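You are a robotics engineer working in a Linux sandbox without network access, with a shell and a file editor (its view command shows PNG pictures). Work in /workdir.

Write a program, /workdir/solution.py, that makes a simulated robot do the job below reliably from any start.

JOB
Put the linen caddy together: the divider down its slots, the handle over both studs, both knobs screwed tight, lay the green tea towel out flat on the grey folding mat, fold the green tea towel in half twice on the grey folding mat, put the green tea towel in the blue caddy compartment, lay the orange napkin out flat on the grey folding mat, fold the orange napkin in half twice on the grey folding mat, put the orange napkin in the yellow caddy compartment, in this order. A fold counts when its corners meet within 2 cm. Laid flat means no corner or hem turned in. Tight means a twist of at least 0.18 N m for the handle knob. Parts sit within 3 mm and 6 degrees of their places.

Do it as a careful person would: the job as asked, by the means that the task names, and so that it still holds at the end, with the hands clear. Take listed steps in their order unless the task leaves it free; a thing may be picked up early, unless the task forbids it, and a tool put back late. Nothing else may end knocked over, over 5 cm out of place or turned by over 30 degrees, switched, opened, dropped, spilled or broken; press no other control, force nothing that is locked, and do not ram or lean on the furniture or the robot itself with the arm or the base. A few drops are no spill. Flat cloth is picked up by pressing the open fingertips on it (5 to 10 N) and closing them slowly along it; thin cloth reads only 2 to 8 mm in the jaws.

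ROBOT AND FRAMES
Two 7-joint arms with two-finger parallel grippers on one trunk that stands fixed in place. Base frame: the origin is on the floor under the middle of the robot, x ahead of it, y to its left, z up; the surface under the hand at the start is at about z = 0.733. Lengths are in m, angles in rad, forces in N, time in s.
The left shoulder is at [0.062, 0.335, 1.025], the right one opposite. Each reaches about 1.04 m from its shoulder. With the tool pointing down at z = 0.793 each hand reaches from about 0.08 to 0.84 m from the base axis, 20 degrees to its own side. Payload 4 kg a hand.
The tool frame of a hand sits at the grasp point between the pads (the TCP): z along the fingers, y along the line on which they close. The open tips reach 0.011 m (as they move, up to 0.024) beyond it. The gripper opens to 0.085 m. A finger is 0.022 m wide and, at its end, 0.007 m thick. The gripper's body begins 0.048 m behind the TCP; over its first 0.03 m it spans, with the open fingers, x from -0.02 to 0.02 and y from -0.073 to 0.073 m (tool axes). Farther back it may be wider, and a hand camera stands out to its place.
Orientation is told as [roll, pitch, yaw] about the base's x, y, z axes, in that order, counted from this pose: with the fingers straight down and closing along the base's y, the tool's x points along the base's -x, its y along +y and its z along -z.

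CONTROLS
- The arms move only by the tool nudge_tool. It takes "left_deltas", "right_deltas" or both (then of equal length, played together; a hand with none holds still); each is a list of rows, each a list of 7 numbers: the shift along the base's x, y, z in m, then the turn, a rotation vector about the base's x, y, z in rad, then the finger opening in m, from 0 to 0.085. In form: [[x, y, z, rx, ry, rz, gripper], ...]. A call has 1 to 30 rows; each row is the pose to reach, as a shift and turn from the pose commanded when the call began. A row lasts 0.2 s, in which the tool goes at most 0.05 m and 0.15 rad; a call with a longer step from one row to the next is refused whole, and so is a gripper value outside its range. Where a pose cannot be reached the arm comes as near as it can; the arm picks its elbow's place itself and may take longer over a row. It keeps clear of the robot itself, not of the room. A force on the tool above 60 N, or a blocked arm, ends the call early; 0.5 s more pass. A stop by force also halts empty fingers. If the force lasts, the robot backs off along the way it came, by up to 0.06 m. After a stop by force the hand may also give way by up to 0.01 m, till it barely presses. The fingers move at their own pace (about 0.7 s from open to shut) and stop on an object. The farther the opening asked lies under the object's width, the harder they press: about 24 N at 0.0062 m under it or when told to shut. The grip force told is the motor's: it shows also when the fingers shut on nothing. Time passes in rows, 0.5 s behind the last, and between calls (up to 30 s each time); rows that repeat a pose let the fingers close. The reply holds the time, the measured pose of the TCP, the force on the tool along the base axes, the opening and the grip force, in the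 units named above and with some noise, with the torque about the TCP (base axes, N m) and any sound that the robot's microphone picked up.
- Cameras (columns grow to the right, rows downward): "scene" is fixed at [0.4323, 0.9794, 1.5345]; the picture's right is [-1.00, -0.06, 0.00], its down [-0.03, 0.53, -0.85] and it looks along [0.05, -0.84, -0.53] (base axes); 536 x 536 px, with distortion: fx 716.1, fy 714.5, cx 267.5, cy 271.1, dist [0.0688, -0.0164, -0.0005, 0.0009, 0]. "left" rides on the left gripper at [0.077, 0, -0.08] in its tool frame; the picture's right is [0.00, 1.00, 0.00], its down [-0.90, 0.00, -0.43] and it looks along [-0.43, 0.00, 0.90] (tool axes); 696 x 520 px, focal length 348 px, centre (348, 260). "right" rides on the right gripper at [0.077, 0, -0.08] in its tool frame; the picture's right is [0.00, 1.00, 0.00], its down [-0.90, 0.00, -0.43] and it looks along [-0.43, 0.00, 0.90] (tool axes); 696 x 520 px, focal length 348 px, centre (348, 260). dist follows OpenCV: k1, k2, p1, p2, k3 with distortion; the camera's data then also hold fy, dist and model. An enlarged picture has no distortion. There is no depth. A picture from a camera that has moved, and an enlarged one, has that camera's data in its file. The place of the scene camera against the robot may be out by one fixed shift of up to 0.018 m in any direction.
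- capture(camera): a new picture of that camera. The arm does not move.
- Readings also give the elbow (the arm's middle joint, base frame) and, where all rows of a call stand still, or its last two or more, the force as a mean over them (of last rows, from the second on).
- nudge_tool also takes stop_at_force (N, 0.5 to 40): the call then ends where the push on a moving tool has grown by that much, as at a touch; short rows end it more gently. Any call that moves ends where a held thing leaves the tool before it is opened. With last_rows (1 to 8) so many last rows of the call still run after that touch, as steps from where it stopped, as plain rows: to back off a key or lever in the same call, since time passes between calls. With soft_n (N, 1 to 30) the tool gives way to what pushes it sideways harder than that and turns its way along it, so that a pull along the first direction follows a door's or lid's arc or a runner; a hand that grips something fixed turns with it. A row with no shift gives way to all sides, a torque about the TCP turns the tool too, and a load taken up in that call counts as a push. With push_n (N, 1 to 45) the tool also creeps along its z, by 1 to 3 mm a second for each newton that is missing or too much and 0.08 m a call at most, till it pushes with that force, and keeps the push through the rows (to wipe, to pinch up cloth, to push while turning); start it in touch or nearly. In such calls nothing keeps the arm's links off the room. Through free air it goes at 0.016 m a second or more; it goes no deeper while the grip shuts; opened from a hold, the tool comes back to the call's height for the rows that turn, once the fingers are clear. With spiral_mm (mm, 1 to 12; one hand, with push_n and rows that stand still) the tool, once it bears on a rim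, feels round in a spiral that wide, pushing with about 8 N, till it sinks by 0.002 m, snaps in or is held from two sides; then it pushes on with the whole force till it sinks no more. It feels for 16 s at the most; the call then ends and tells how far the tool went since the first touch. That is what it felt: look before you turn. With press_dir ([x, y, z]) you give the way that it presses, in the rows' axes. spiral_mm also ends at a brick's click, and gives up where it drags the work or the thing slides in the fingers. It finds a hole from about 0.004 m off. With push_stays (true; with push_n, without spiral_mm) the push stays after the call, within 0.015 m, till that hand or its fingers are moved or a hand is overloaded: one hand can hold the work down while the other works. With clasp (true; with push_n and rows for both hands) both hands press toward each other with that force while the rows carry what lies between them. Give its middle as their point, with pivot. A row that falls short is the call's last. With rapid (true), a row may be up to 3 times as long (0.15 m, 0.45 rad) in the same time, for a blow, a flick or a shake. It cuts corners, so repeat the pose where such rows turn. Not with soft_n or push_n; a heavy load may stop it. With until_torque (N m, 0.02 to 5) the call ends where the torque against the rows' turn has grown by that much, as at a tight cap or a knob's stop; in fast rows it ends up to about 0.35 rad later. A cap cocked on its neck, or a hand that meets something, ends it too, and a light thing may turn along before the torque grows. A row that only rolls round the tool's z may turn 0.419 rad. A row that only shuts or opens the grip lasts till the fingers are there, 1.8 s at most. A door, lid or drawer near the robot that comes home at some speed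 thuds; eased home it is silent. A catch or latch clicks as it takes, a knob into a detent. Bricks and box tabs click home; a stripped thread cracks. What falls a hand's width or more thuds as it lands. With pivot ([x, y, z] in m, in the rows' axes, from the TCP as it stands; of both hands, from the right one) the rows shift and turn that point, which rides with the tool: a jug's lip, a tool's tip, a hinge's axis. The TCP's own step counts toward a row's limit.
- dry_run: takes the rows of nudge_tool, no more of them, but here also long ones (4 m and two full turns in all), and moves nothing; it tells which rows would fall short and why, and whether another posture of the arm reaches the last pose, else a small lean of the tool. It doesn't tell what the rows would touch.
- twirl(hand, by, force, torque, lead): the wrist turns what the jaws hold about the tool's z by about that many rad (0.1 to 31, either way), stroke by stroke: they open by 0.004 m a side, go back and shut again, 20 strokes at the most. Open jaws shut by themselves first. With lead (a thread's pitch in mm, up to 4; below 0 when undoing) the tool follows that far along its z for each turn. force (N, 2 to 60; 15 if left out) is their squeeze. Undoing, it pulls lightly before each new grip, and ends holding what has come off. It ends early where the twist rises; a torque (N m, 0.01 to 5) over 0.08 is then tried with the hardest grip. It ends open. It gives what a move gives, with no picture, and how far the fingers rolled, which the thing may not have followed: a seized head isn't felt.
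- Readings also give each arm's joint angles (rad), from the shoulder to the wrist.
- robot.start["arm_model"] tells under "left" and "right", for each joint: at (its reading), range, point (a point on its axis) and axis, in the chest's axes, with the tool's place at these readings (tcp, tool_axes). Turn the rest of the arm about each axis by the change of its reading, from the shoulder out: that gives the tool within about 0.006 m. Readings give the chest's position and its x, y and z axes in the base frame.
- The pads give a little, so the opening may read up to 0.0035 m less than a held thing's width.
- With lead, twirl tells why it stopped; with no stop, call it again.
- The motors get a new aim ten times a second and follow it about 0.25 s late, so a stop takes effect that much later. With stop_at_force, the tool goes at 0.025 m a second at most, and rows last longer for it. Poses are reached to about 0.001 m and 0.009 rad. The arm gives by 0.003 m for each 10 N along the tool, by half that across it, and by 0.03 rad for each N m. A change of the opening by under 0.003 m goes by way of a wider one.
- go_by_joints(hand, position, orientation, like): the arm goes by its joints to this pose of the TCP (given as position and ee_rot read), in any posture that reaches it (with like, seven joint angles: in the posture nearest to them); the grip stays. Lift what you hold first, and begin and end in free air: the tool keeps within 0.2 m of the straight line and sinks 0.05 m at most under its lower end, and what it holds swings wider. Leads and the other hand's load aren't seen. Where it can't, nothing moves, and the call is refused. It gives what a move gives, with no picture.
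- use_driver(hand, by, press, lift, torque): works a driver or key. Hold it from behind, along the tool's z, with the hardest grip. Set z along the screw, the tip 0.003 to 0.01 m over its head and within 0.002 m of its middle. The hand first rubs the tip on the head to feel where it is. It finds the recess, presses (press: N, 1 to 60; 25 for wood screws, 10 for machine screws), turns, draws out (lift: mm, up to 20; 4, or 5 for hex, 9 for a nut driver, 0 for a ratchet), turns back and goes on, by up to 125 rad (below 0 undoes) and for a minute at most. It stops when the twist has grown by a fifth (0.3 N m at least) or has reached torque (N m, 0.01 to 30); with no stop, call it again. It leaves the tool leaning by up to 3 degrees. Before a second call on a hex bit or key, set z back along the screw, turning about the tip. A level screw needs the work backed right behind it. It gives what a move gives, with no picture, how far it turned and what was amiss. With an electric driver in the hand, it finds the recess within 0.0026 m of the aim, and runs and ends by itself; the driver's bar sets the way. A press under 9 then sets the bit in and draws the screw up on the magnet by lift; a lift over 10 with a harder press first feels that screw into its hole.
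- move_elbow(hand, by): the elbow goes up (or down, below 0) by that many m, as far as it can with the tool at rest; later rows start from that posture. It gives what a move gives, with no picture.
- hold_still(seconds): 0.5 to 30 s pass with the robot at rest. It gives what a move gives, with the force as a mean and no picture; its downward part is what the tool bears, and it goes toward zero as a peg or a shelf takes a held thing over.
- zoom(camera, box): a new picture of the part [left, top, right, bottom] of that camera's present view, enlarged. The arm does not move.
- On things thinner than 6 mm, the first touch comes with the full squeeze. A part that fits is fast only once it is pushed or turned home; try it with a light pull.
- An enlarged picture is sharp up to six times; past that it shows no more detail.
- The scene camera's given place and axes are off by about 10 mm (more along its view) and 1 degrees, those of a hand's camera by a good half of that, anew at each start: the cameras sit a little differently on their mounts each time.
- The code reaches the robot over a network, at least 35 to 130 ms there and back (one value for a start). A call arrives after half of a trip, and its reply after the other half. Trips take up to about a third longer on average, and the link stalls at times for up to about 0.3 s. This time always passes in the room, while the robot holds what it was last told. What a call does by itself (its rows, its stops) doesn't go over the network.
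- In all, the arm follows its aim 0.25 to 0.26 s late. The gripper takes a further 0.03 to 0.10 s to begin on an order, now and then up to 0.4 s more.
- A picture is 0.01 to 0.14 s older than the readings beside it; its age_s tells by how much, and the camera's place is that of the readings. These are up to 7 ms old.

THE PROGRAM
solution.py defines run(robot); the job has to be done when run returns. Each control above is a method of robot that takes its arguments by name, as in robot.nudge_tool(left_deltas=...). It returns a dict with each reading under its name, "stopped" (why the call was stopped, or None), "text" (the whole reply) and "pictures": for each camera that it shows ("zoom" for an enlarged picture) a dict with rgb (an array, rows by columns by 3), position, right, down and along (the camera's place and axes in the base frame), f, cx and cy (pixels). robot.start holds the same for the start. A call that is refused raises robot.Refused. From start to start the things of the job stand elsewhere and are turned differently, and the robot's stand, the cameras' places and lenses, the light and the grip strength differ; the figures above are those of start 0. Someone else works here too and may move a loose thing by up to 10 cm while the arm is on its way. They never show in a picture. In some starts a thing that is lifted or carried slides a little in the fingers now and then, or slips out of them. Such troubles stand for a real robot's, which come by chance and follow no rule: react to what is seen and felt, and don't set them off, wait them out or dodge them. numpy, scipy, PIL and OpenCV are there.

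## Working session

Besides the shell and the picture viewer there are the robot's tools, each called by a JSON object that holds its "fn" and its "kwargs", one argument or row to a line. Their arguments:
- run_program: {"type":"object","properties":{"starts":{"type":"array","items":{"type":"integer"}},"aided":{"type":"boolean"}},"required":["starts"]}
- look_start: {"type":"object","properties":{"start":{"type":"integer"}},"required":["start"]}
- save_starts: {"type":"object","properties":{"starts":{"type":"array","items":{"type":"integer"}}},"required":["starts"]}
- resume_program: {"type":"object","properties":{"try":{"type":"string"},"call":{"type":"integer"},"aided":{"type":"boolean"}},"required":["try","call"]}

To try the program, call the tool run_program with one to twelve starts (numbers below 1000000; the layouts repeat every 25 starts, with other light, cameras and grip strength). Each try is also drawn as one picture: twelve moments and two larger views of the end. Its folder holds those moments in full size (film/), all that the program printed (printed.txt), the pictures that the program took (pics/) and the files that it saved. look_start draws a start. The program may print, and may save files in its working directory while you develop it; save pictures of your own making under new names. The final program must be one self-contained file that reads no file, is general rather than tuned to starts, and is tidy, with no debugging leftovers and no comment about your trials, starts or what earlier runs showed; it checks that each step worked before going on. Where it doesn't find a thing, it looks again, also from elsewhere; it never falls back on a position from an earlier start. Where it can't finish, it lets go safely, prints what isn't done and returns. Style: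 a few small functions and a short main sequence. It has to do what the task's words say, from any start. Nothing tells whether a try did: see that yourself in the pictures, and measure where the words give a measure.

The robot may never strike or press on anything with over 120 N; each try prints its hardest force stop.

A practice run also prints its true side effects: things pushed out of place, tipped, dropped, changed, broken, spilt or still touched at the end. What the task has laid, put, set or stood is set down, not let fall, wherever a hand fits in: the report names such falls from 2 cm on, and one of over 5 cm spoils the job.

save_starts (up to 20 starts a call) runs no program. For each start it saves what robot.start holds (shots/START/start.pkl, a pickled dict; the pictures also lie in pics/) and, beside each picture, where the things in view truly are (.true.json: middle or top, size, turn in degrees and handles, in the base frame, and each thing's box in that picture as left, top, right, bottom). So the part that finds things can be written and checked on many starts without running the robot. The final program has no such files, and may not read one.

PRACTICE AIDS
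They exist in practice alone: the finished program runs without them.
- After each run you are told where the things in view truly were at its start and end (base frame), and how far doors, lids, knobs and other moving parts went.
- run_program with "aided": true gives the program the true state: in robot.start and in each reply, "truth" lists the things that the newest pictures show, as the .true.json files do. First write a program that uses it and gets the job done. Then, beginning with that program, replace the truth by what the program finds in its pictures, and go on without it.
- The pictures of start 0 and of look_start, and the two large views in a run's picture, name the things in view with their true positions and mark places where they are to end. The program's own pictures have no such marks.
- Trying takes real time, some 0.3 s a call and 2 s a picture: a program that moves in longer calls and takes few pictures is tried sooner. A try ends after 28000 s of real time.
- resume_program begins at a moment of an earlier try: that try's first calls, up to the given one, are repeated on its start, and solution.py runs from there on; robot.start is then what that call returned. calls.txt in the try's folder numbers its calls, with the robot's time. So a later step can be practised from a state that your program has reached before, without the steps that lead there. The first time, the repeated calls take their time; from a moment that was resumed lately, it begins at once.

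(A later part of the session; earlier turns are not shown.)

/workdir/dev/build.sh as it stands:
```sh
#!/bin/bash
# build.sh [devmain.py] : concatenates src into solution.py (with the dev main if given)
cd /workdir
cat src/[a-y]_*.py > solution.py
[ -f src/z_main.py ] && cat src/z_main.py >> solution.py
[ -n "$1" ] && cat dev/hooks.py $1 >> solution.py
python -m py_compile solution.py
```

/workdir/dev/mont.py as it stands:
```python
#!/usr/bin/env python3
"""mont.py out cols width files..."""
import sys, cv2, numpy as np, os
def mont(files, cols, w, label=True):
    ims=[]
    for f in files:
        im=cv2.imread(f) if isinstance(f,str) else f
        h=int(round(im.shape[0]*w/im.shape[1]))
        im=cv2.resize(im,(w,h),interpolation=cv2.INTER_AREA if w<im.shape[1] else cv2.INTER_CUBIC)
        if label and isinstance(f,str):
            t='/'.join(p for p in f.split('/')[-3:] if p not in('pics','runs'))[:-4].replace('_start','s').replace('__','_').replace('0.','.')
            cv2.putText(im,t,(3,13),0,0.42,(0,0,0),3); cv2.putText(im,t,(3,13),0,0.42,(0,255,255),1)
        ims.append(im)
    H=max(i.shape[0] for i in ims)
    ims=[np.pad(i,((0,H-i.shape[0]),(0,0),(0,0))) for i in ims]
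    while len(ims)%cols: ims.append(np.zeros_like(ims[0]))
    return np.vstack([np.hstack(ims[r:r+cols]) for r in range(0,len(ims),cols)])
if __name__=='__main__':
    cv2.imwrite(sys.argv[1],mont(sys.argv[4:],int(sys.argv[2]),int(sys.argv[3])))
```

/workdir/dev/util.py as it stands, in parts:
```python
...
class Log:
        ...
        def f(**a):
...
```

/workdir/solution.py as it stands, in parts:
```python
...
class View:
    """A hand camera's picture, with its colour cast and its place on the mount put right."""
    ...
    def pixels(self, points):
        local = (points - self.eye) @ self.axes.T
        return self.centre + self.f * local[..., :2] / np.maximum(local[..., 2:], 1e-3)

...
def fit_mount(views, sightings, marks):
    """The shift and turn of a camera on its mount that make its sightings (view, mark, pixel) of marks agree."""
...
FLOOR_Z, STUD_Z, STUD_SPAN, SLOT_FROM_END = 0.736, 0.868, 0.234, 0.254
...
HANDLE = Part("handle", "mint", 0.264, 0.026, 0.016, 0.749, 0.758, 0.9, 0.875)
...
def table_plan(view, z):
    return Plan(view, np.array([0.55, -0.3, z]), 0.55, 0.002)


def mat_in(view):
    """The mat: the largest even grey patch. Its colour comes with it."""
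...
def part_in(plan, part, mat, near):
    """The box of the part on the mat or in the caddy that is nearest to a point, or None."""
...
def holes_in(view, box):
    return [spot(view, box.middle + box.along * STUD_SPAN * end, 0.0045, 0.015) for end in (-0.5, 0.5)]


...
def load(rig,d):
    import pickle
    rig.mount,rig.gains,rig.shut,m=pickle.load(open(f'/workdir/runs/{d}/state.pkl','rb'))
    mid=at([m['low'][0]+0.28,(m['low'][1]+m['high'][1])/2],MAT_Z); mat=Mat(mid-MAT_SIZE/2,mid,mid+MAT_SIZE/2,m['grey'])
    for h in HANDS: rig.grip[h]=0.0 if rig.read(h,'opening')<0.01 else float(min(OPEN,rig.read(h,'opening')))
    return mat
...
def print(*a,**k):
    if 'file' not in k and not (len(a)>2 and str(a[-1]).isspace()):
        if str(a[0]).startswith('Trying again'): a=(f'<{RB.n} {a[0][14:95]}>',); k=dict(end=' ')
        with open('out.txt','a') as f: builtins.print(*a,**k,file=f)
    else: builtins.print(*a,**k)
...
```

{"fn": "run_program", "kwargs": {
  "starts": [100,101,107,111,113,118],
  "aided": true
}}

```text
start 100: the program ran to its end; ended at 858 s after 461 calls; force stops 0; side effects: none; picture: runs/123_start100/film.png
truly, at the start (base frame, m): caddy divider middle [0.62, -0.285, 0.761], turned -97.0 degrees; caddy handle middle [0.44, -0.12, 0.741], turned 177.0 degrees; handle knob middle [0.746, -0.272, 0.744], turned -176.0 degrees; handle knob middle [0.509, -0.248, 0.744], turned 71.0 degrees; green tea towel middle [0.402, 0.168, 0.746], its own corners [[0.376, 0.258, 0.731], [0.34, 0.185, 0.733], [0.513, 0.074, 0.731], [0.547, 0.149, 0.732]], 29% lying open; grey folding mat top [0.55, -0.185, 0.733], turned -90.0 degrees; blue caddy compartment top [0.429, -0.545, 0.736], turned -90.0 degrees; orange napkin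 middle [0.663, 0.147, 0.747], its own corners [[0.707, 0.174, 0.731], [0.751, 0.106, 0.731], [0.601, 0.043, 0.731], [0.611, 0.263, 0.731]], 33% lying open; yellow caddy compartment top [0.672, -0.545, 0.736], turned -90.0 degrees; linen caddy middle [0.54, -0.545, 0.805], turned -90.0 degrees; fountain tower middle [0.49, 0.378, 0.797], turned -90.0 degrees; fountain auger middle [0.585, 0.398, 0.819], turned -90.0 degrees; small tier middle [0.375, 0.393, 0.743], turned -90.0 degrees; peg stand middle [0.585, 0.398, 0.741], turned -90.0 degrees
truly, at the end (base frame, m): caddy divider middle [0.568, -0.546, 0.764], turned -90.0 degrees; caddy handle middle [0.569, -0.546, 0.858], turned -90.0 degrees; handle knob middle [0.568, -0.664, 0.883], turned -117.0 degrees; handle knob middle [0.569, -0.43, 0.883], turned -54.0 degrees; green tea towel middle [0.402, 0.168, 0.746], its own corners [[0.376, 0.258, 0.731], [0.34, 0.185, 0.733], [0.513, 0.074, 0.731], [0.547, 0.149, 0.732]], 29% lying open; grey folding mat top [0.55, -0.185, 0.733], turned -90.0 degrees; blue caddy compartment top [0.437, -0.546, 0.736], turned -90.0 degrees; orange napkin middle [0.663, 0.147, 0.747], its own corners [[0.707, 0.174, 0.731], [0.751, 0.106, 0.731], [0.601, 0.043, 0.731], [0.611, 0.263, 0.731]], 33% lying open; yellow caddy compartment top [0.68, -0.547, 0.736], turned -90.0 degrees; linen caddy middle [0.549, -0.547, 0.805], turned -90.0 degrees; fountain tower middle [0.49, 0.378, 0.797], turned -90.0 degrees; fountain crown middle [0.35, 0.498, 0.742], turned -90.0 degrees; small tier middle [0.375, 0.393, 0.743], turned -90.0 degrees; medium tier middle [0.475, 0.483, 0.743], turned -90.0 degrees; fountain auger middle [0.585, 0.398, 0.819], turned -90.0 degrees; tier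 spacer middle [0.34, 0.593, 0.738], turned -90.0 degrees

start 101: the program ran to its end; ended at 841 s after 458 calls; force stops 0; side effects: caddy knob on the floor; picture: runs/123_start101/film.png
truly, at the start (base frame, m): caddy divider middle [0.493, -0.099, 0.761], turned -91.0 degrees; caddy handle middle [0.757, -0.306, 0.741], turned -20.0 degrees; handle knob middle [0.567, -0.368, 0.744], turned -116.0 degrees; handle knob middle [0.688, -0.186, 0.744], turned 131.0 degrees; green tea towel middle [0.49, 0.17, 0.748], its own corners [[0.483, 0.249, 0.731], [0.437, 0.199, 0.742], [0.561, 0.04, 0.734], [0.613, 0.138, 0.731]], 28% lying open; grey folding mat top [0.65, -0.185, 0.733], turned -90.0 degrees; blue caddy compartment top [0.529, -0.545, 0.736], turned -90.0 degrees; orange napkin middle [0.811, 0.152, 0.746], its own corners [[0.842, 0.184, 0.731], [0.9, 0.121, 0.731], [0.824, 0.076, 0.731], [0.718, 0.269, 0.731]], 35% lying open; yellow caddy compartment top [0.772, -0.545, 0.736], turned -90.0 degrees; fountain tower middle [0.59, 0.378, 0.797], turned -90.0 degrees; fountain auger middle [0.685, 0.398, 0.819], turned -90.0 degrees; small tier middle [0.475, 0.393, 0.743], turned -90.0 degrees; linen caddy middle [0.64, -0.545, 0.805], turned -90.0 degrees; peg stand middle [0.685, 0.398, 0.741], turned -90.0 degrees; medium tier middle [0.575, 0.483, 0.743], turned -90.0 degrees
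truly, at the end (base frame, m): caddy divider middle [0.659, -0.549, 0.764], turned 89.0 degrees; caddy handle middle [0.66, -0.549, 0.858], turned -91.0 degrees; handle knob middle [0.368, -0.907, 0.015], turned 4.0 degrees; handle knob middle [0.653, -0.649, 0.877], turned -162.0 degrees; green tea towel middle [0.49, 0.17, 0.748], its own corners [[0.483, 0.249, 0.731], [0.437, 0.199, 0.742], [0.561, 0.04, 0.734], [0.614, 0.136, 0.731]], 28% lying open; grey folding mat top [0.65, -0.185, 0.733], turned -90.0 degrees; blue caddy compartment top [0.527, -0.548, 0.736], turned -91.0 degrees; orange napkin middle [0.811, 0.152, 0.746], its own corners [[0.842, 0.184, 0.731], [0.9, 0.121, 0.731], [0.824, 0.076, 0.731], [0.718, 0.269, 0.731]], 35% lying open; yellow caddy compartment top [0.77, -0.55, 0.736], turned -91.0 degrees; linen caddy middle [0.639, -0.549, 0.805], turned -91.0 degrees; fountain tower middle [0.59, 0.378, 0.797], turned -90.0 degrees; medium tier middle [0.575, 0.483, 0.743], turned -90.0 degrees

start 107: the program ran to its end; ended at 844 s after 441 calls; force stops 0; side effects: caddy knob on the floor; picture: runs/123_start107/film.png
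truly, at the start (base frame, m): caddy divider middle [0.564, -0.271, 0.761], turned -97.0 degrees; caddy handle middle [0.43, -0.231, 0.741], turned -78.0 degrees; handle knob middle [0.334, -0.358, 0.744], turned -124.0 degrees; handle knob middle [0.668, -0.239, 0.744], turned 10.0 degrees; green tea towel middle [0.318, 0.119, 0.748], its own corners [[0.287, 0.209, 0.731], [0.264, 0.139, 0.733], [0.431, 0.074, 0.731], [0.446, 0.096, 0.734]], 25% lying open; grey folding mat top [0.5, -0.185, 0.733], turned -90.0 degrees; blue caddy compartment top [0.379, -0.545, 0.736], turned -90.0 degrees; orange napkin middle [0.617, 0.185, 0.747], its own corners [[0.651, 0.217, 0.73], [0.685, 0.138, 0.741], [0.636, 0.083, 0.736], [0.532, 0.274, 0.73]], 26% lying open; yellow caddy compartment top [0.622, -0.545, 0.736], turned -90.0 degrees; linen caddy middle [0.49, -0.545, 0.805], turned -90.0 degrees; fountain tower middle [0.44, 0.378, 0.797], turned -90.0 degrees; fountain auger middle [0.535, 0.398, 0.819], turned -90.0 degrees
truly, at the end (base frame, m): caddy divider middle [0.516, -0.552, 0.764], turned 89.0 degrees; caddy handle middle [0.515, -0.551, 0.858], turned 89.0 degrees; handle knob middle [0.514, -0.668, 0.883], turned -69.0 degrees; handle knob middle [0.125, -0.244, 0.015], turned -93.0 degrees; green tea towel middle [0.318, 0.119, 0.748], its own corners [[0.287, 0.209, 0.731], [0.264, 0.139, 0.733], [0.431, 0.074, 0.731], [0.446, 0.096, 0.734]], 25% lying open; grey folding mat top [0.5, -0.185, 0.733], turned -90.0 degrees; blue caddy compartment top [0.384, -0.55, 0.736], turned -91.0 degrees; orange napkin middle [0.617, 0.185, 0.747], its own corners [[0.651, 0.217, 0.73], [0.685, 0.138, 0.741], [0.636, 0.083, 0.736], [0.532, 0.274, 0.73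]], 26% lying open; yellow caddy compartment top [0.627, -0.553, 0.736], turned -91.0 degrees; linen caddy middle [0.496, -0.551, 0.805], turned -91.0 degrees; fountain tower middle [0.44, 0.378, 0.797], turned -90.0 degrees; fountain auger middle [0.535, 0.398, 0.819], turned -90.0 degrees; medium tier middle [0.425, 0.483, 0.743], turned -90.0 degrees; small tier middle [0.325, 0.393, 0.743], turned -90.0 degrees; fountain crown middle [0.3, 0.498, 0.742], turned -90.0 degrees; fountain base middle [0.44, 0.633, 0.772], turned -90.0 degrees

start 111: the program ran to its end; ended at 756 s after 444 calls; force stops 0; side effects: none; picture: runs/123_start111/film.png
truly, at the start (base frame, m): caddy divider middle [0.327, -0.205, 0.761], turned 87.0 degrees; caddy handle middle [0.584, -0.222, 0.741], turned 6.0 degrees; handle knob middle [0.362, -0.456, 0.744], turned 138.0 degrees; handle knob middle [0.505, -0.376, 0.744], turned 36.0 degrees; green tea towel middle [0.294, 0.027, 0.747], its own corners [[0.287, 0.116, 0.731], [0.251, 0.057, 0.733], [0.389, -0.057, 0.734], [0.313, 0.005, 0.781]], 26% lying open; grey folding mat top [0.5, -0.285, 0.733], turned -90.0 degrees; blue caddy compartment top [0.378, -0.645, 0.736], turned -90.0 degrees; orange napkin middle [0.58, 0.085, 0.746], its own corners [[0.623, 0.095, 0.732], [0.668, 0.046, 0.734], [0.582, -0.029, 0.731], [0.518, 0.2, 0.732]], 31% lying open; yellow caddy compartment top [0.621, -0.645, 0.736], turned -90.0 degrees; linen caddy middle [0.49, -0.645, 0.805], turned -90.0 degrees; fountain tower middle [0.44, 0.278, 0.797], turned -90.0 degrees; fountain auger middle [0.535, 0.297, 0.819], turned -90.0 degrees
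truly, at the end (base frame, m): caddy divider middle [0.518, -0.645, 0.764], turned 89.0 degrees; caddy handle middle [0.518, -0.644, 0.858], turned 89.0 degrees; handle knob middle [0.516, -0.762, 0.883], turned -166.0 degrees; handle knob middle [0.517, -0.596, 0.877], turned 73.0 degrees; green tea towel middle [0.294, 0.027, 0.747], its own corners [[0.287, 0.116, 0.731], [0.251, 0.057, 0.732], [0.389, -0.057, 0.734], [0.313, 0.005, 0.781]], 26% lying open; grey folding mat top [0.5, -0.285, 0.733], turned -90.0 degrees; blue caddy compartment top [0.386, -0.643, 0.736], turned -91.0 degrees; orange napkin middle [0.58, 0.085, 0.746], its own corners [[0.623, 0.095, 0.732], [0.668, 0.046, 0.734], [0.582, -0.029, 0.731], [0.518, 0.2, 0.732]], 31% lying open; yellow caddy compartment top [0.629, -0.646, 0.736], turned -91.0 degrees; linen caddy middle [0.497, -0.645, 0.805], turned -91.0 degrees; fountain base middle [0.44, 0.533, 0.772], turned -90.0 degrees; fountain tower middle [0.44, 0.278, 0.797], turned -90.0 degrees; fountain crown middle [0.3, 0.398, 0.742], turned -90.0 degrees; tier spacer middle [0.29, 0.492, 0.738], turned -90.0 degrees; medium tier middle [0.425, 0.383, 0.743], turned -90.0 degrees; fountain auger middle [0.535, 0.297, 0.819], turned -90.0 degrees

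start 113: the program ran to its end; ended at 855 s after 518 calls; force stops 0; side effects: caddy knob on the floor; picture: runs/123_start113/film.png
truly, at the start (base frame, m): caddy divider middle [0.807, -0.251, 0.761], turned 108.0 degrees; caddy handle middle [0.673, -0.198, 0.741], turned -82.0 degrees; handle knob middle [0.495, -0.312, 0.744], turned 7.0 degrees; handle knob middle [0.539, -0.108, 0.744], turned -45.0 degrees; green tea towel middle [0.46, 0.109, 0.749], its own corners [[0.414, 0.198, 0.731], [0.39, 0.12, 0.735], [0.566, 0.042, 0.734], [0.525, 0.144, 0.746]], 26% lying open; grey folding mat top [0.6, -0.185, 0.733], turned -90.0 degrees; blue caddy compartment top [0.479, -0.545, 0.736], turned -90.0 degrees; orange napkin middle [0.727, 0.17, 0.747], its own corners [[0.776, 0.181, 0.731], [0.76, 0.088, 0.766], [0.756, 0.096, 0.74], [0.664, 0.256, 0.731]], 25% lying open; yellow caddy compartment top [0.722, -0.545, 0.736], turned -90.0 degrees; fountain tower middle [0.54, 0.378, 0.797], turned -90.0 degrees; linen caddy middle [0.59, -0.545, 0.805], turned -90.0 degrees; small tier middle [0.425, 0.393, 0.743], turned -90.0 degrees; fountain auger middle [0.635, 0.398, 0.819], turned -90.0 degrees
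truly, at the end (base frame, m): caddy divider middle [0.835, -0.273, 0.74], turned 100.0 degrees; caddy handle middle [0.608, -0.546, 0.858], turned 90.0 degrees; handle knob middle [0.609, -0.662, 0.883], turned 70.0 degrees; handle knob middle [-0.235, 0.31, 0.011], turned -60.0 degrees; green tea towel middle [0.46, 0.109, 0.749], its own corners [[0.414, 0.198, 0.731], [0.39, 0.12, 0.735], [0.566, 0.042, 0.734], [0.525, 0.144, 0.746]], 26% lying open; grey folding mat top [0.6, -0.185, 0.733], turned -90.0 degrees; blue caddy compartment top [0.478, -0.545, 0.736], turned -90.0 degrees; orange napkin middle [0.727, 0.17, 0.747], its own corners [[0.776, 0.181, 0.731], [0.76, 0.088, 0.766], [0.756, 0.096, 0.74], [0.664, 0.256, 0.731]], 25% lying open; yellow caddy compartment top [0.721, -0.546, 0.736], turned -90.0 degrees; linen caddy middle [0.589, -0.545, 0.805], turned -90.0 degrees; fountain tower middle [0.54, 0.378, 0.797], turned -90.0 degrees; fountain crown middle [0.4, 0.498, 0.742], turned -90.0 degrees; small tier middle [0.425, 0.393, 0.743], turned -90.0 degrees; tier spacer middle [0.39, 0.593, 0.738], turned -90.0 degrees; medium tier middle [0.525, 0.483, 0.743], turned -90.0 degrees; fountain auger middle [0.635, 0.398, 0.819], turned -90.0 degrees

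start 118: the program ran to its end; ended at 63 s after 42 calls; force stops 0; side effects: none; picture: runs/123_start118/film.png
truly, at the start (base frame, m): caddy divider middle [0.667, -0.311, 0.761], turned 86.0 degrees; caddy handle middle [0.563, -0.224, 0.741], turned -112.0 degrees; handle knob middle [0.515, -0.396, 0.744], turned 141.0 degrees; handle knob middle [0.457, -0.306, 0.744], turned 106.0 degrees; green tea towel middle [0.394, 0.093, 0.746], its own corners [[0.374, 0.182, 0.731], [0.339, 0.116, 0.732], [0.481, 0.004, 0.731], [0.53, 0.047, 0.731]], 29% lying open; grey folding mat top [0.55, -0.235, 0.733], turned -90.0 degrees; blue caddy compartment top [0.428, -0.595, 0.736], turned -90.0 degrees; orange napkin middle [0.637, 0.137, 0.749], its own corners [[0.676, 0.165, 0.73], [0.726, 0.102, 0.731], [0.64, 0.072, 0.731], [0.557, 0.252, 0.731]], 31% lying open; yellow caddy compartment top [0.671, -0.595, 0.736], turned -90.0 degrees; fountain tower middle [0.49, 0.328, 0.797], turned -90.0 degrees; fountain auger middle [0.585, 0.347, 0.819], turned -90.0 degrees; linen caddy middle [0.54, -0.595, 0.805], turned -90.0 degrees; peg stand middle [0.585, 0.347, 0.741], turned -90.0 degrees; small tier middle [0.375, 0.343, 0.743], turned -90.0 degrees
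truly, at the end (base frame, m): caddy divider middle [0.667, -0.311, 0.761], turned 86.0 degrees; caddy handle middle [0.563, -0.224, 0.741], turned -112.0 degrees; handle knob middle [0.515, -0.396, 0.744], turned 141.0 degrees; handle knob middle [0.457, -0.306, 0.744], turned 106.0 degrees; green tea towel middle [0.394, 0.093, 0.746], its own corners [[0.374, 0.182, 0.731], [0.339, 0.116, 0.732], [0.481, 0.004, 0.731], [0.53, 0.047, 0.731]], 29% lying open; grey folding mat top [0.55, -0.235, 0.733], turned -90.0 degrees; blue caddy compartment top [0.428, -0.595, 0.736], turned -90.0 degrees; orange napkin middle [0.637, 0.137, 0.749], its own corners [[0.676, 0.165, 0.73], [0.726, 0.102, 0.731], [0.64, 0.072, 0.731], [0.557, 0.252, 0.731]], 31% lying open; yellow caddy compartment top [0.671, -0.595, 0.736], turned -90.0 degrees; fountain tower middle [0.49, 0.328, 0.797], turned -90.0 degrees; fountain crown middle [0.35, 0.448, 0.742], turned -90.0 degrees; tier spacer middle [0.34, 0.542, 0.738], turned -90.0 degrees; small tier middle [0.375, 0.343, 0.743], turned -90.0 degrees; medium tier middle [0.475, 0.433, 0.743], turned -90.0 degrees; fountain base middle [0.49, 0.583, 0.772], turned -90.0 degrees; fountain auger middle [0.585, 0.347, 0.819], turned -90.0 degrees
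```

```bash
cd /workdir; for d in runs/123_*; do echo "== $d"; cat $d/out.txt | sed 's/, /,/g'; done
```

```text
== runs/123_start100
|0@47 up tilt0 z761 e[0,-1] [212,17] 
DROP divider 0.93 <53 dropped.> |1@68 DOWN tilt94 z764 e[-6,-13] [185,56] room12 [CADDY 73 [9,-2,0] fingers] fetched 57 ROLL 79 <96 the divider had fallen.> |2@110 up tilt0 z761 e[0,-1] [210,15] <115 a move was cut short (stopped in row 1 (right hand): the held thing left the tool> |3@129 DOWN tilt80 z766 e[10,-9] [188,56] room11 fetched 57 ROLL 141 <157 the divider had fallen.> |4@169 up tilt0 z761 e[0,-1] [211,16] SEAT divider 195 398.6 |5@216 up tilt0 z741 e[0,0] [264,28] 
DROP handle 0.61 <223 dropped.> |6@239 up tilt102 z777 e[-24,24] [317,24] room12 fetched 16 ROLL 251 <266 the handle had fallen.> |7@278 up tilt0 z741 e[0,-1] [264,27] SEAT handle 302 602.0 |8@321 up tilt0 z744 e[0,0] [27,27] h0.69 
DROP knob 0.57 <329 dropped.> |9@339 up tilt0 z744 e[0,0] [29,28] h0.68 slid 0 SEAT knob 355 688.1 |10@365 DOWN tilt180 z747 e[0,-1] [29,28] h0.21 room12 fetched 30 |11@380 DOWN tilt180 z744 e[1,5] [25,25] h0.36 TUMBLE 380 |12@390 DOWN tilt90 z748 e[1,-2] [28,23] h0.76 TUMBLE 390 |13@400 up tilt0 z744 e[1,-1] [27,27] h0.68 <400 the knob had fallen.> |14@410 up tilt0 z744 e[1,-1] [28,28] h0.72 
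DROP knob 1.00 <417 dropped.> <427 a stud is not to be seen.> <437 a stud is not to be seen.> <447 a stud is not to be seen.> FAIL a stud is not to be seen
DONE 852.7
== runs/123_start101
<33 the handle's holes were not seen well from all round.> |0@65 up tilt0 z761 e[2,-1] [211,16] 
DROP divider 0.56 <71 dropped.> |1@85 up tilt11 z780 e[1,10] [240,19] room12 fetched 15 <97 the divider had fallen.> |2@109 up tilt0 z761 e[1,-2] [211,15] SEAT divider 123 246.4 |3@145 up tilt0 z741 e[1,1] [265,28] 
DROP handle 0.11 <153 dropped.> |4@167 up tilt0 z741 e[2,-1] [264,27] SEAT handle 180 350.6 |5@201 up tilt0 z744 e[0,0] [28,27] h0.66 
DROP knob 0.95 <211 dropped.> |6@223 up tilt0 z744 e[0,-1] [29,28] h0.66 slid 22.9 SEAT knob 241 444.3 |7@262 DOWN tilt0 z877 e[145,-764] [42,18] h0.82 room12 room12 <275 the knob lay too close to a wall.> |8@295 DOWN tilt0 z877 e[146,-764] [42,21] h0.86 room12 room12 <308 the knob lay too close to a wall.> |9@328 DOWN tilt0 z877 e[145,-765] [45,20] h0.70 room12 room12 <341 the knob lay too close to a wall.> |10@363 DOWN tilt0 z877 e[146,-766] [43,30] h0.66 room12 room12 <376 the knob lay too close to a wall.> |11@394 DOWN tilt0 z877 e[145,-765] [45,20] h0.80 room12 room12 <407 the knob lay too close to a wall.> |12@441 DOWN tilt0 z877 e[147,-764] [45,29] h0.80 room12 room12 FAIL the knob lay too close to a wall
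DONE 833.0
== runs/123_start107
|0@47 up tilt0 z761 e[-1,1] [212,17] 
DROP divider 1.00 <55 dropped.> |1@68 DOWN tilt90 z762 e[-6,-12] [187,55] room12 [CADDY 73 [6,-2,0] fingers] fetched 56 ROLL 79 <83 a move was cut short (stopped in row 7 (right hand): the held thing left the tool> |2@98 DOWN tilt90 z740 e[16,1] [184,49] room12 fetched 56 ROLL 110 <126 the divider had fallen.> |3@138 up tilt0 z761 e[0,2] [211,16] SEAT divider 151 303.8 |4@173 up tilt0 z741 e[0,2] [265,27] 
DROP handle 0.40 <182 dropped.> |5@198 up tilt11 z765 e[0,23] [304,31] room12 fetched 26 <209 the handle had fallen.> |6@221 up tilt0 z741 e[1,2] [265,27] SEAT handle 240 469.1 |7@258 up tilt0 z744 e[-1,2] [29,28] h0.65 
DROP knob 0.63 <264 dropped.> |8@276 up tilt0 z747 e[-1,2] [29,28] h0.73 room10 fetched 30 <283 a move was cut short (stopped in row 8 (right hand): the held thing left the tool> |9@293 up tilt0 z744 e[0,2] [28,28] h0.69 slid 0 SEAT knob 309 595.2 |10@320 DOWN tilt0 z747 e[-1,-5] [43,29] h0.49 room12 room12 <333 the knob lay too close to a wall.> |11@343 DOWN tilt0 z747 e[-1,-2] [38,29] h0.66 room12 room12 <356 the knob lay too close to a wall.> |12@366 DOWN tilt0 z747 e[-1,-5] [43,29] h0.44 room12 room12 <379 the knob lay too close to a wall.> |13@391 up tilt0 z747 e[0,2] [30,28] h0.70 room12 fetched 29 |14@404 up tilt0 z744 e[0,2] [28,27] h0.66 <404 the knob had fallen.> |15@414 up tilt0 z744 e[0,2] [27,27] h0.68 
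DROP knob 0.20 <421 dropped.> FAIL the knob is nowhere to be seen
DONE 836.2
[OOR 439r 19] == runs/123_start111
|0@51 up tilt0 z761 e[-1,-2] [211,16] 
DROP divider 0.61 <57 dropped.> |1@70 up tilt11 z781 e[1,10] [239,17] room12 fetched 15 <81 the divider had fallen.> |2@93 up tilt0 z761 e[-1,-2] [211,15] SEAT divider 133 231.3 |3@153 up tilt0 z741 e[-2,-1] [263,27] 
DROP handle 0.41 <163 dropped.> |4@175 up tilt0 z741 e[-1,-1] [263,27] SEAT handle 186 317.9 |5@205 up tilt0 z744 e[0,-1] [27,26] h0.72 
DROP knob 0.57 <211 dropped.> |6@223 up tilt0 z744 e[0,-1] [28,27] h0.75 slid 0 SEAT knob 239 396.6 |7@259 DOWN tilt0 z877 e[9,-10] [36,36] h0.62 room8 room8 <272 the knob lay too close to a wall.> |8@292 up tilt0 z877 e[8,-10] [38,36] h0.68 room-2 room5 <301 the knob lay too close to a wall.> |9@322 DOWN tilt0 z877 e[-21,-46] [35,20] h0.60 room-10 room-1 <330 the knob lay too close to a wall.> |10@366 DOWN tilt0 z877 e[7,-10] [38,34] h0.41 room8 room8 <379 the knob lay too close to a wall.> |11@399 DOWN tilt0 z877 e[-23,-48] [36,19] h0.71 room-3 room5 [OOR 407r 32] <407 the knob lay too close to a wall.> |12@427 DOWN tilt0 z877 e[7,-10] [36,36] h0.61 room8 [CADDY 432 [6,1,-3] fingers] room8 FAIL the knob lay too close to a wall
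DONE 751.7
== runs/123_start113
|0@52 up tilt0 z761 e[2,1] [211,21] 
DROP divider 0.15 <63 dropped.> |1@79 DOWN tilt90 z740 e[11,-14] [183,49] room-996 room-995 [OOR 84r 35] [OOR 88r 34] <88 the divider lay too close to a wall.> |2@103 DOWN tilt90 z740 e[11,-14] [184,50] room-995 room-994 [OOR 107r 23] [OOR 108r 32] [OOR 110r 25] [OOR 112r 23] <112 the divider lay too close to a wall.> |3@127 DOWN tilt90 z740 e[11,-14] [183,50] room-996 room-995 [OOR 131r 22] [OOR 132r 32] [OOR 136r 22] <136 the divider lay too close to a wall.> |4@151 DOWN tilt90 z740 e[11,-14] [183,50] room-996 room-995 [OOR 155r 21] [OOR 156r 33] [OOR 160r 23] <160 the divider lay too close to a wall.> |5@177 DOWN tilt90 z740 e[11,-14] [183,50] room-995 room-994 [OOR 181r 21] [OOR 182r 24] [OOR 184r 25] [OOR 186r 22] FAIL the divider lay too close to a wall
|6@199 up tilt0 z741 e[-1,0] [263,27] <208 the handle is not in the fingers.> |7@222 up tilt0 z741 e[0,1] [263,27] 
DROP handle 0.56 <231 dropped.> |8@246 up tilt167 z773 e[-1,-1] [265,32] room10 fetched 25 <257 the handle had fallen.> |9@269 up tilt180 z741 e[-1,1] [261,27] SEAT handle 297 512.9 |10@316 up tilt0 z744 e[0,1] [27,26] h0.81 
DROP knob 0.44 <327 dropped.> |11@337 up tilt0 z744 e[-1,1] [27,27] h0.72 slid 0 SEAT knob 353 601.9 |12@364 up tilt0 z744 e[-1,1] [27,27] h0.67 
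DROP knob 0.62 <371 dropped.> <387 the knob is nowhere to be seen.> |13@408 DOWN tilt0 z883 e[246,-213] [30,30] h0.50 room-3 room-10 <416 the knob lay too close to a wall.> |14@430 DOWN tilt0 z883 e[251,-205] [43,20] h0.49 room12 room12 <443 the knob lay too close to a wall.> <487 the knob is nowhere to be seen.> FAIL the knob is nowhere to be seen
DONE 847.3
[OOR 516r 22] == runs/123_start118
<16 the handle's holes were not seen well from all round.> <29 the handle's holes were not seen well from all round.> Traceback (most recent call last):
  File "solution.py",line 1691,in run
    mat=get_ready(rig); pickle.dump((rig.mount,rig.gains,rig.shut,mat._asdict()),open('state.pkl','wb'))
  File "solution.py",line 1472,in get_ready
    retry(3,calibrate,rig,mat,hand)
    ~~~~~^^^^^^^^^^^^^^^^^^^^^^^^^^^^^^
  File "solution.py",line 66,in retry
    return step(*args)
  File "solution.py",line 534,in calibrate
    raise Failed("the handle's holes were not seen well from all round")
<run_path>.Failed: the handle's holes were not seen well from all round
```

```bash
cd /workdir; cut -c1-150 runs/123_start118/log.txt | head -20; python dev/mont.py view/a.png 4 400 $(ls runs/123_start118/pics/*right.png | head -9 | tail -8) $(ls runs/123_start107/v1[0-3]*.png); sed -n 320,334p runs/123_start107/log.txt | cut -c1-330
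```

```text
1 t=3.3 (1.5s) nudge_tool {'left_deltas': 10} | L p[0.3596,0.4592,1.12] r[0.005,-0.002,1.199] F[-1.3,0.1,0.0] M[0.03,0.02,-0.01] o0.0855 g0.1 q7=2.347
2 t=5.8 (1.0s) nudge_tool {'right_deltas': 9} | R p[0.399,-0.5591,1.05] r[-0.005,0.0,1.206] F[0.5,0.0,-0.1] M[-0.01,0.0,0.0] o0.0852 g0.1 q7=-1.115
3 t=8.1 (1.3s) nudge_tool {'right_deltas': 7} | R p[0.3968,-0.3232,1.2045] r[0.004,0.0,0.445] F[-0.7,-0.1,-0.1] M[-0.04,-0.01,0.02] o0.0852 g0.0 q7=-2
4 t=8.1 (0.6s) capture {'camera': 'right'}
5 t=9.1 (0.3s) nudge_tool {'right_deltas': 1} | R p[0.3956,-0.322,1.2021] r[0.004,0.0,0.445] F[-0.2,-0.2,-0.1] M[0.01,0.02,0.02] o0.0852 g0.0 q7=-2.52
6 t=9.1 (0.5s) capture {'camera': 'right'}
7 t=11.1 (0.7s) nudge_tool {'right_deltas': 6} | R p[0.5512,-0.2668,1.0495] r[-0.001,0.0,0.641] F[0.3,1.4,0.6] M[-0.01,-0.02,-0.02] o0.0852 g0.1 q7=-2
8 t=11.1 (0.8s) capture {'camera': 'right'}
9 t=13.6 (0.9s) nudge_tool {'right_deltas': 9} | R p[0.5552,-0.2468,0.9375] r[0.002,0.0,1.835] F[0.6,-0.2,0.2] M[0.02,-0.02,-0.02] o0.0852 g0.0 q7=-1.
10 t=13.6 (0.5s) capture {'camera': 'right'}
11 t=16.1 (0.9s) nudge_tool {'right_deltas': 9} | R p[0.5734,-0.2636,1.0695] r[-0.002,0.0,3.042] F[-0.4,-0.2,-1.2] M[0.0,0.01,0.02] o0.0852 g0.0 q7=-0
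12 t=16.1 (0.7s) capture {'camera': 'right'}
13 t=18.7 (0.9s) nudge_tool {'right_deltas': 9} | R p[0.5534,-0.2735,0.9381] r[-0.003,0.002,-2.051] F[0.2,0.0,0.6] M[0.06,-0.01,0.02] o0.0852 g0.1 q7=
14 t=18.7 (0.5s) capture {'camera': 'right'}
15 t=21.2 (0.9s) nudge_tool {'right_deltas': 9} | R p[0.5567,-0.2595,1.0201] r[0.003,0.002,-0.847] F[0.8,-0.7,-0.6] M[-0.01,0.03,-0.01] o0.0852 g0.1 q
16 t=21.2 (0.7s) capture {'camera': 'right'}
17 t=27.9 (2.3s) nudge_tool {'right_deltas': 30} | R p[0.4229,-0.3107,1.1722] r[-0.003,-0.005,1.28] F[-0.9,0.9,-1.2] M[-0.01,0.01,-0.03] o0.0852 g0.0 
18 t=29.8 (0.9s) nudge_tool {'right_deltas': 6} | R p[0.3969,-0.3204,1.2026] r[-0.005,-0.002,0.452] F[-0.1,-0.3,1.5] M[-0.02,0.04,0.01] o0.0852 g0.0 q
19 t=29.8 (0.5s) capture {'camera': 'right'}
20 t=31.8 (0.8s) nudge_tool {'right_deltas': 6} | R p[0.5501,-0.2686,1.0485] r[0.002,0.005,0.637] F[-0.2,0.5,-0.7] M[0.0,0.02,0.0] o0.0852 g0.0 q7=-2.
320 t=610.8 (0.6s) capture {'camera': 'right'}
321 t=614.0 (1.4s) nudge_tool {'right_deltas': 9} | R p[0.3668,-0.2178,1.2036] r[0.004,-0.002,0.701] F[-0.1,0.1,0.1] M[0.05,0.02,-0.02] o0.0851 g0.1 q7=-2.793
322 t=614.0 (0.6s) capture {'camera': 'right'}
323 t=618.5 (2.1s) nudge_tool {'right_deltas': 14} | R p[0.6004,-0.4729,0.9736] r[-0.005,0.002,2.618] F[-0.4,0.2,0.1] M[0.04,0.01,0.0] o0.0424 g0.1 q7=-0.361
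324 t=625.1 (3.0s) nudge_tool {'right_deltas': 4,'stop_at_force': 5} | R p[0.6031,-0.4723,0.8223] r[-0.005,0.002,2.618] F[0.5,1.0,0.2] M[-0.03,-0.03,0.02] o0.0424 g0.0 q7=-0.403
325 t=626.3 (0.9s) nudge_tool {'right_deltas': 1} | R p[0.603,-0.4722,0.8223] r[-0.005,0.002,2.618] F[-0.2,-0.5,0.5] M[-0.05,0.0,-0.03] o0.0 g16.5 q7=-0.403 {'left_mean force': [0.03,0.05,0.03],'right_mean force': [-0.18,-0.16,-0.25]}
326 t=627.4 (0.6s) nudge_tool {'right_deltas': 1} | R p[0.603,-0.4722,0.8223] r[-0.005,0.002,2.618] F[-0.4,0.6,0.2] M[-0.02,0.01,0.01] o0.0422 g0.1 q7=-0.403 {'left_mean force': [0.24,0.0,-0.14],'right_mean force': [0.05,0.15,0.48]}
327 t=629.5 (0.9s) nudge_tool {'right_deltas': 4} | R p[0.6056,-0.4711,0.9712] r[-0.005,0.002,2.618] F[-0.3,0.4,-0.3] M[0.01,0.01,0.01] o0.0422 g0.1 q7=-0.374
328 t=631.9 (1.1s) nudge_tool {'right_deltas': 8} | R p[0.6013,-0.4743,1.0029] r[0.005,-0.005,1.567] F[0.2,-0.7,-0.1] M[0.01,0.05,-0.02] o0.0 g15.9 q7=-1.304
329 t=640.4 (3.9s) nudge_tool {'right_deltas': 5,'stop_at_force': 2} | R p[0.6016,-0.4728,0.8238] r[0.002,0.005,1.569] F[0.4,-0.2,-0.3] M[0.01,0.01,0.0] o0.0 g15.8 q7=-1.314
330 t=641.5 (0.6s) nudge_tool {'right_deltas': 3,'push_n': 3} | R p[0.616,-0.5056,0.8203] r[0.002,0.003,1.569] F[1.1,-0.6,0.1] M[0.0,0.02,0.02] o0.0 g16.0 q7=-1.264
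331 t=642.5 (0.5s) nudge_tool {'right_deltas': 2} | R p[0.6141,-0.5052,0.8697] r[0.002,0.005,1.569] F[-0.3,-0.3,-0.9] M[0.03,0.02,0.03] o0.0 g16.2 q7=-1.26
332 t=643.6 (0.5s) nudge_tool {'right_deltas': 1} | R p[0.6144,-0.5054,0.87] r[0.002,0.005,1.569] F[0.3,-0.3,1.0] M[0.0,0.0,0.02] o0.0428 g0.0 q7=-1.26 {'left_mean force': [0.1,-0.01,-0.06],'right_mean force': [0.02,-0.15,0.09]}
333 t=644.8 (0.5s) nudge_tool {'right_deltas': 3} | R p[0.6141,-0.5057,0.9691] r[0.0,0.005,1.571] F[0.1,-0.1,-1.2] M[0.02,-0.02,0.02] o0.0428 g0.0 q7=-1.255
334 t=647.9 (1.2s) nudge_tool {'right_deltas': 9} | R p[0.4011,-0.3175,1.2089] r[-0.002,0.002,0.452] F[-0.4,-0.7,-0.6] M[-0.02,-0.01,0.0] o0.0854 g0.1 q7=-2.71
```

View /workdir/view/a.png

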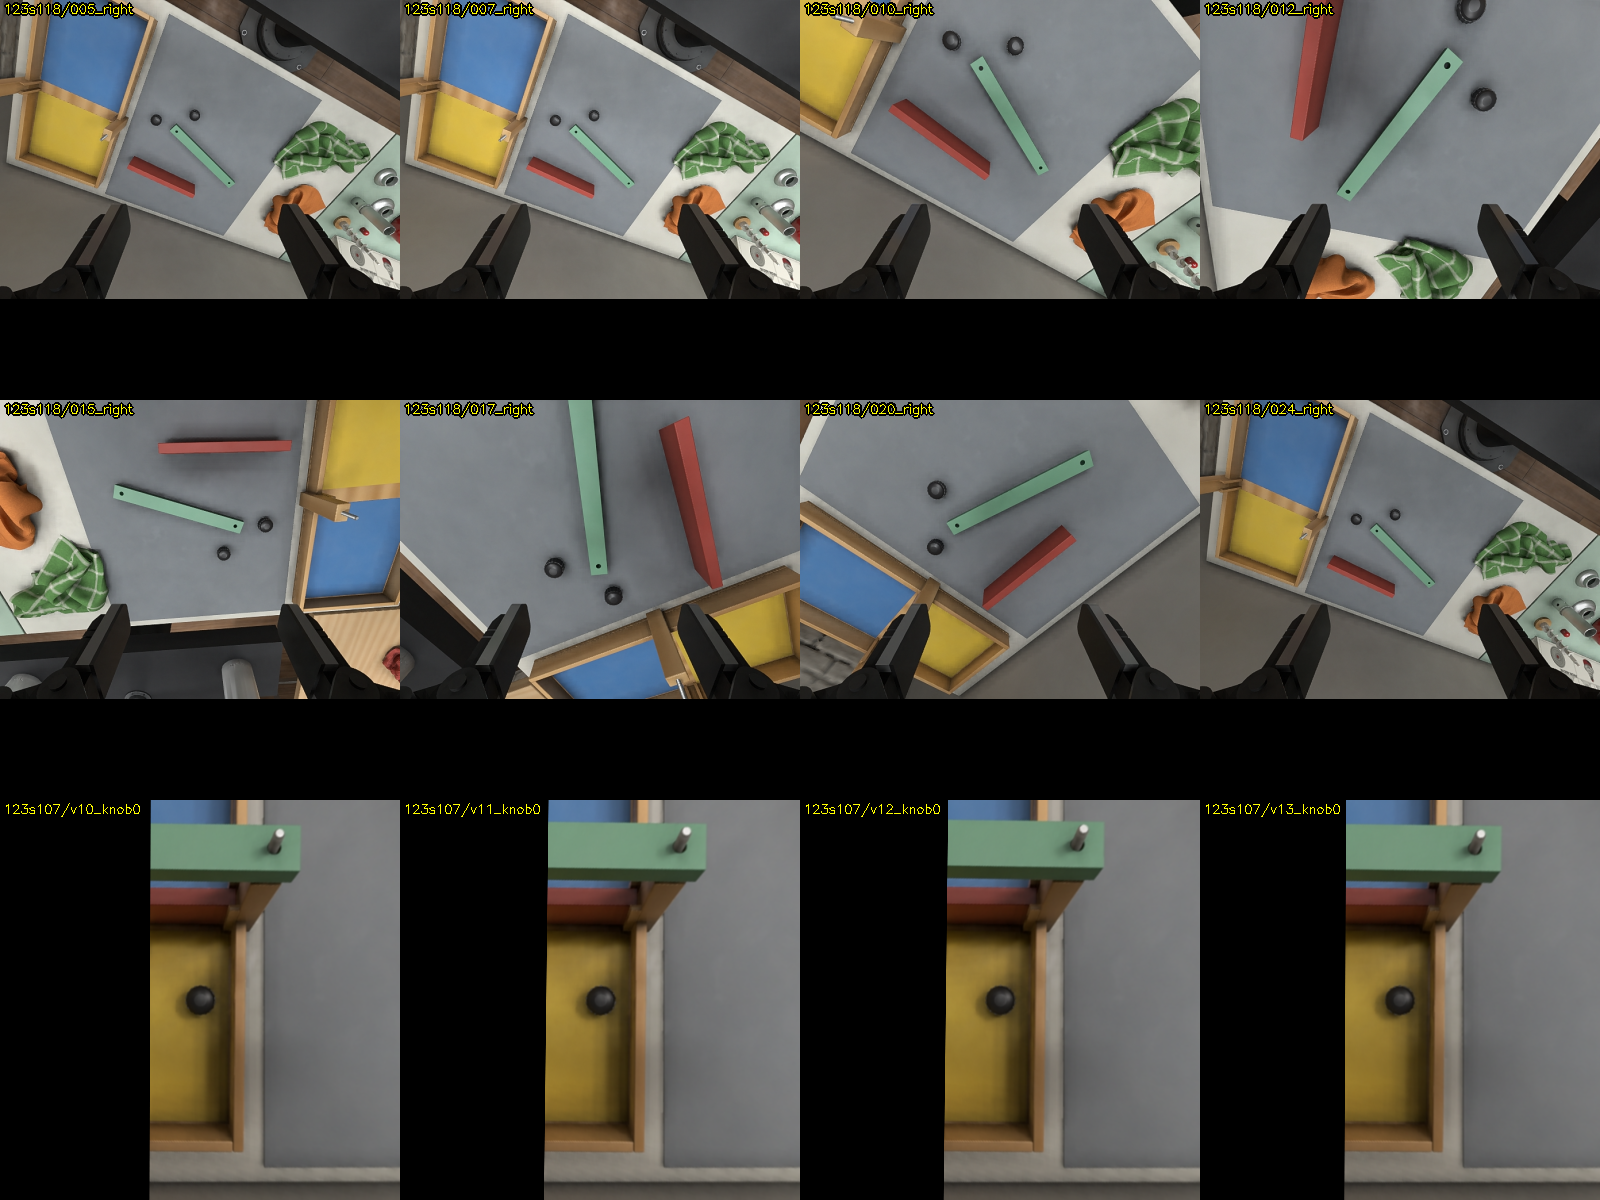

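```bash
cd /workdir; dev/build.sh; cat > dev/t_cal.py <<'E'
import sys,json,glob; sys.path.insert(0,'/workdir')
from solution import *
np.set_printoptions(precision=4,suppress=True,linewidth=200)
def pic(f):
    j=json.load(open(f[:-4]+'.json')); j=j.get('camera',j) if isinstance(j.get('camera'),dict) else j
    j['rgb']=cv2.imread(f)[...,::-1]; return j
if __name__=='__main__':
    fs=sorted(glob.glob(f'runs/{sys.argv[1]}/pics/*right.png'))
    print({k:v for k,v in pic(fs[0]).items() if k!='rgb'})
    mat=mat_in(View(pic(fs[0]),np.zeros(6),np.ones(3))); g=125/mat.grey
    v=[View(pic(f),np.zeros(6),g) for f in fs[1:7]]
    box=part_in(table_plan(v[0],HANDLE.top),HANDLE,mat,mat.middle); print(box.middle,box.length,box.width,box.along)
    marks = np.array([box.middle + box.along * STUD_SPAN * end for end in (-0.5, 0.5)]); S=[]
    for i,w in enumerate(v[1:]):
        h=holes_in(w,box); print([None if p is None else (p-m)[:2]*1000 for p,m in zip(h,marks)]); S+=[(i,m,w.pixels(p)) for m,p in enumerate(h) if p is not None]
    print(fit_mount(v[1:],S,marks))
E
python dev/t_cal.py 123_start118; python dev/t_cal.py 123_start101 | tail -7; sed -n 17,34p runs/123_start101/log.txt | cut -c1-200
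```

```text
{'position': [0.4093, -0.3947, 1.14], 'right': [-0.0018, 1.0, -0.0002], 'down': [0.9019, 0.0018, 0.4318], 'along': [0.4318, 0.0005, -0.9019], 'f': 348.4, 'cx': 348.0, 'cy': 260.0, 'age_s': 0.026}
[ 0.7489 -0.3075  0.749 ] 0.26826458740234377 0.03098702621459961 [-0.9412  0.3379  0.    ]
[array([2.55, 0.3 ]), array([ 4.35 , -0.375])]
[array([6.6  , 1.425]), array([6.825, 1.2  ])]
[array([7.275, 2.55 ]), array([7.3875, 1.9874])]
[None, array([9.3  , 3.225])]
[array([6.6  , 3.675]), array([6.555, 3.81 ])]
(array([-0.0003, -0.0007, -0.0013,  0.0054, -0.0032,  0.0022]), np.float64(0.38905431995806344))
17 t=31.1 (0.9s) nudge_tool {'right_deltas': 9} | R p[0.7037,-0.2887,1.0186] r[0.0,0.0,-0.93] F[0.6,0.5,-0.8] M[-0.01,0.01,0.01] o0.0856 g0.0 q7=1.929
18 t=31.1 (0.6s) capture {'camera': 'right'}
19 t=38.1 (2.4s) nudge_tool {'right_deltas': 30} | R p[0.4465,-0.3159,1.1732] r[-0.002,0.002,1.265] F[-0.1,0.9,0.6] M[0.0,0.01,0.0] o0.0856 g0.0 q7=-1.99
20 t=39.8 (0.9s) nudge_tool {'right_deltas': 6} | R p[0.3946,-0.3208,1.2027] r[-0.002,-0.004,0.45] F[0.1,0.3,-0.3] M[0.01,0.01,0.02] o0.0856 g0.1 q7=-2.738
21 t=39.8 (0.6s) capture {'camera': 'right'}
22 t=42.8 (1.0s) nudge_tool {'right_deltas': 7} | R p[0.4004,-0.5588,1.0511] r[0.0,0.007,1.199] F[-0.1,1.1,-0.5] M[0.01,-0.01,0.0] o0.0856 g0.0 q7=-1.393
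23 t=47.0 (1.6s) nudge_tool {'left_deltas': 17} | L p[0.6161,-0.211,1.0217] r[-0.19,-0.333,-0.235] F[-0.2,-0.4,0.4] M[-0.03,-0.1,0.01] o0.0851 g0.1 q7=2.522
24 t=47.0 (0.8s) capture {'camera': 'left'}
25 t=49.8 (1.1s) nudge_tool {'left_deltas': 10} | L p[0.6618,-0.2215,0.9227] r[-0.421,0.054,0.927] F[0.3,0.3,0.0] M[-0.02,-0.03,0.0] o0.0851 g0.1 q7=1.358
26 t=49.8 (0.5s) capture {'camera': 'left'}
27 t=52.4 (0.9s) nudge_tool {'left_deltas': 9} | L p[0.6184,-0.2124,1.0458] r[-0.103,0.403,2.116] F[0.4,-0.6,-0.3] M[-0.01,-0.01,0.04] o0.0851 g0.0 q7=0.183
28 t=52.4 (0.8s) capture {'camera': 'left'}
29 t=55.2 (1.0s) nudge_tool {'left_deltas': 10} | L p[0.6391,-0.2409,0.9222] r[0.335,0.234,-2.906] F[-0.6,-0.2,2.4] M[0.06,0.04,-0.02] o0.0851 g0.1 q7=-1.007
30 t=55.2 (0.5s) capture {'camera': 'left'}
31 t=57.9 (1.0s) nudge_tool {'left_deltas': 10} | L p[0.6318,-0.2132,0.9952] r[0.342,-0.22,-1.789] F[-0.8,0.7,-0.6] M[-0.04,-0.01,0.02] o0.0851 g0.0 q7=-2.135
32 t=57.9 (0.9s) capture {'camera': 'left'}
33 t=62.9 (1.7s) nudge_tool {'left_deltas': 17} | L p[0.3623,0.4604,1.1191] r[-0.002,-0.002,-1.747] F[-0.6,-0.2,0.8] M[-0.01,-0.02,-0.02] o0.0851 g0.0 q7=-0.967
34 t=65.7 (0.9s) nudge_tool {'right_deltas': 7} | R p[0.3967,-0.3201,1.201] r[0.004,0.004,0.45] F[1.3,-0.4,-0.7] M[0.0,-0.04,-0.01] o0.0856 g0.1 q7=-2.712Traceback (most recent call last):
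  File "/workdir/dev/t_cal.py", line 10, in <module>
    mat=mat_in(View(pic(fs[0]),np.zeros(6),np.ones(3))); g=125/mat.grey
                                                               ^^^^^^^^
AttributeError: 'NoneType' object has no attribute 'grey'
```

```bash
cd /workdir; ls runs/123_start118/pics/*.png | head -8;  ls runs/123_start101/pics/*.png | head -20; cat > dev/t_cal.py <<'E'
import sys,json,glob; sys.path.insert(0,'/workdir')
from solution import *
np.set_printoptions(precision=4,suppress=True,linewidth=200)
def pic(f):
    j=json.load(open(f[:-4]+'.json')); j['rgb']=cv2.imread(f)[...,::-1]; return j
if __name__=='__main__':
    fs=[f for f in sorted(glob.glob(f'runs/{sys.argv[1]}/pics/*t.png')) if '/000_' not in f]; k=int(sys.argv[2])
    mat=mat_in(View(pic(fs[0]),np.zeros(6),np.ones(3))); g=125/mat.grey
    v=[View(pic(f),np.zeros(6),g) for f in fs[1+6*k:7+6*k]]
    box=part_in(table_plan(v[0],HANDLE.top),HANDLE,mat,mat.middle); print(box.middle,box.length,box.width,box.along)
    marks = np.array([box.middle + box.along * STUD_SPAN * end for end in (-0.5, 0.5)]); S=[]
    for i,w in enumerate(v[1:]):
        h=holes_in(w,box); print([None if p is None else (p-m)[:2]*1000 for p,m in zip(h,marks)]); S+=[(i,m,w.pixels(p)) for m,p in enumerate(h) if p is not None]
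    print(fit_mount(v[1:],S,marks))
E
python dev/t_cal.py 123_start118 0; python dev/t_cal.py 123_start118 1; python dev/t_cal.py 123_start101 1
```

```text
runs/123_start118/pics/000_left.png
runs/123_start118/pics/000_right.png
runs/123_start118/pics/000_scene.png
runs/123_start118/pics/005_right.png
runs/123_start118/pics/007_right.png
runs/123_start118/pics/010_right.png
runs/123_start118/pics/012_right.png
runs/123_start118/pics/015_right.png
runs/123_start101/pics/000_left.png
runs/123_start101/pics/000_right.png
runs/123_start101/pics/000_scene.png
runs/123_start101/pics/008_right.png
runs/123_start101/pics/010_right.png
runs/123_start101/pics/012_right.png
runs/123_start101/pics/015_right.png
runs/123_start101/pics/017_right.png
runs/123_start101/pics/020_right.png
runs/123_start101/pics/022_right.png
runs/123_start101/pics/026_right.png
runs/123_start101/pics/030_left.png
runs/123_start101/pics/032_left.png
runs/123_start101/pics/035_left.png
runs/123_start101/pics/037_left.png
runs/123_start101/pics/040_left.png
runs/123_start101/pics/044_right.png
runs/123_start101/pics/049_left.png
runs/123_start101/pics/052_left.png
runs/123_start101/pics/054_left.png
[ 0.5773 -0.2181  0.749 ] 0.2704230651855469 0.030798601150512694 [0.3779 0.9258 0.    ]
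[array([-5.55,  1.2 ]), array([-4.65 ,  5.025])]
[None, array([-17.7,   9.3])]
[None, None]
[None, None]
[array([ -7.35, -14.55]), array([ -7.6875, -11.7375])]
(array([-0.002 , -0.0062, -0.0009, -0.0136, -0.0054, -0.001 ]), np.float64(0.10414372900078206))
[ 0.5771 -0.2176  0.749 ] 0.2704097900390625 0.031209396362304687 [0.376  0.9266 0.    ]
[array([-5.1,  1.2]), array([-3.75,  4.8 ])]
[None, array([-17.25,   8.85])]
[None, None]
[None, None]
[array([ -7.4624, -14.8876]), array([ -7.4625, -12.1875])]
(array([-0.0017, -0.0054, -0.004 , -0.0145, -0.0058,  0.0017]), np.float64(0.14476117211579))
[ 0.7486 -0.3077  0.749 ] 0.26879681396484373 0.030442556381225585 [-0.9413  0.3375  0.    ]
[array([9.5701, 0.39  ]), array([ 8.8501, -1.05  ])]
[array([5.025, 3.9  ]), array([9.7501, 0.75  ])]
[array([4.62, 5.61]), array([8.5125, 3.5625])]
[None, array([8.4001, 4.35  ])]
[array([4.5751, 3.9   ]), array([6.6001, 2.775 ])]
(array([ 0.003 ,  0.0039, -0.0054, -0.009 , -0.0012,  0.023 ]), np.float64(0.621917851075811))
```

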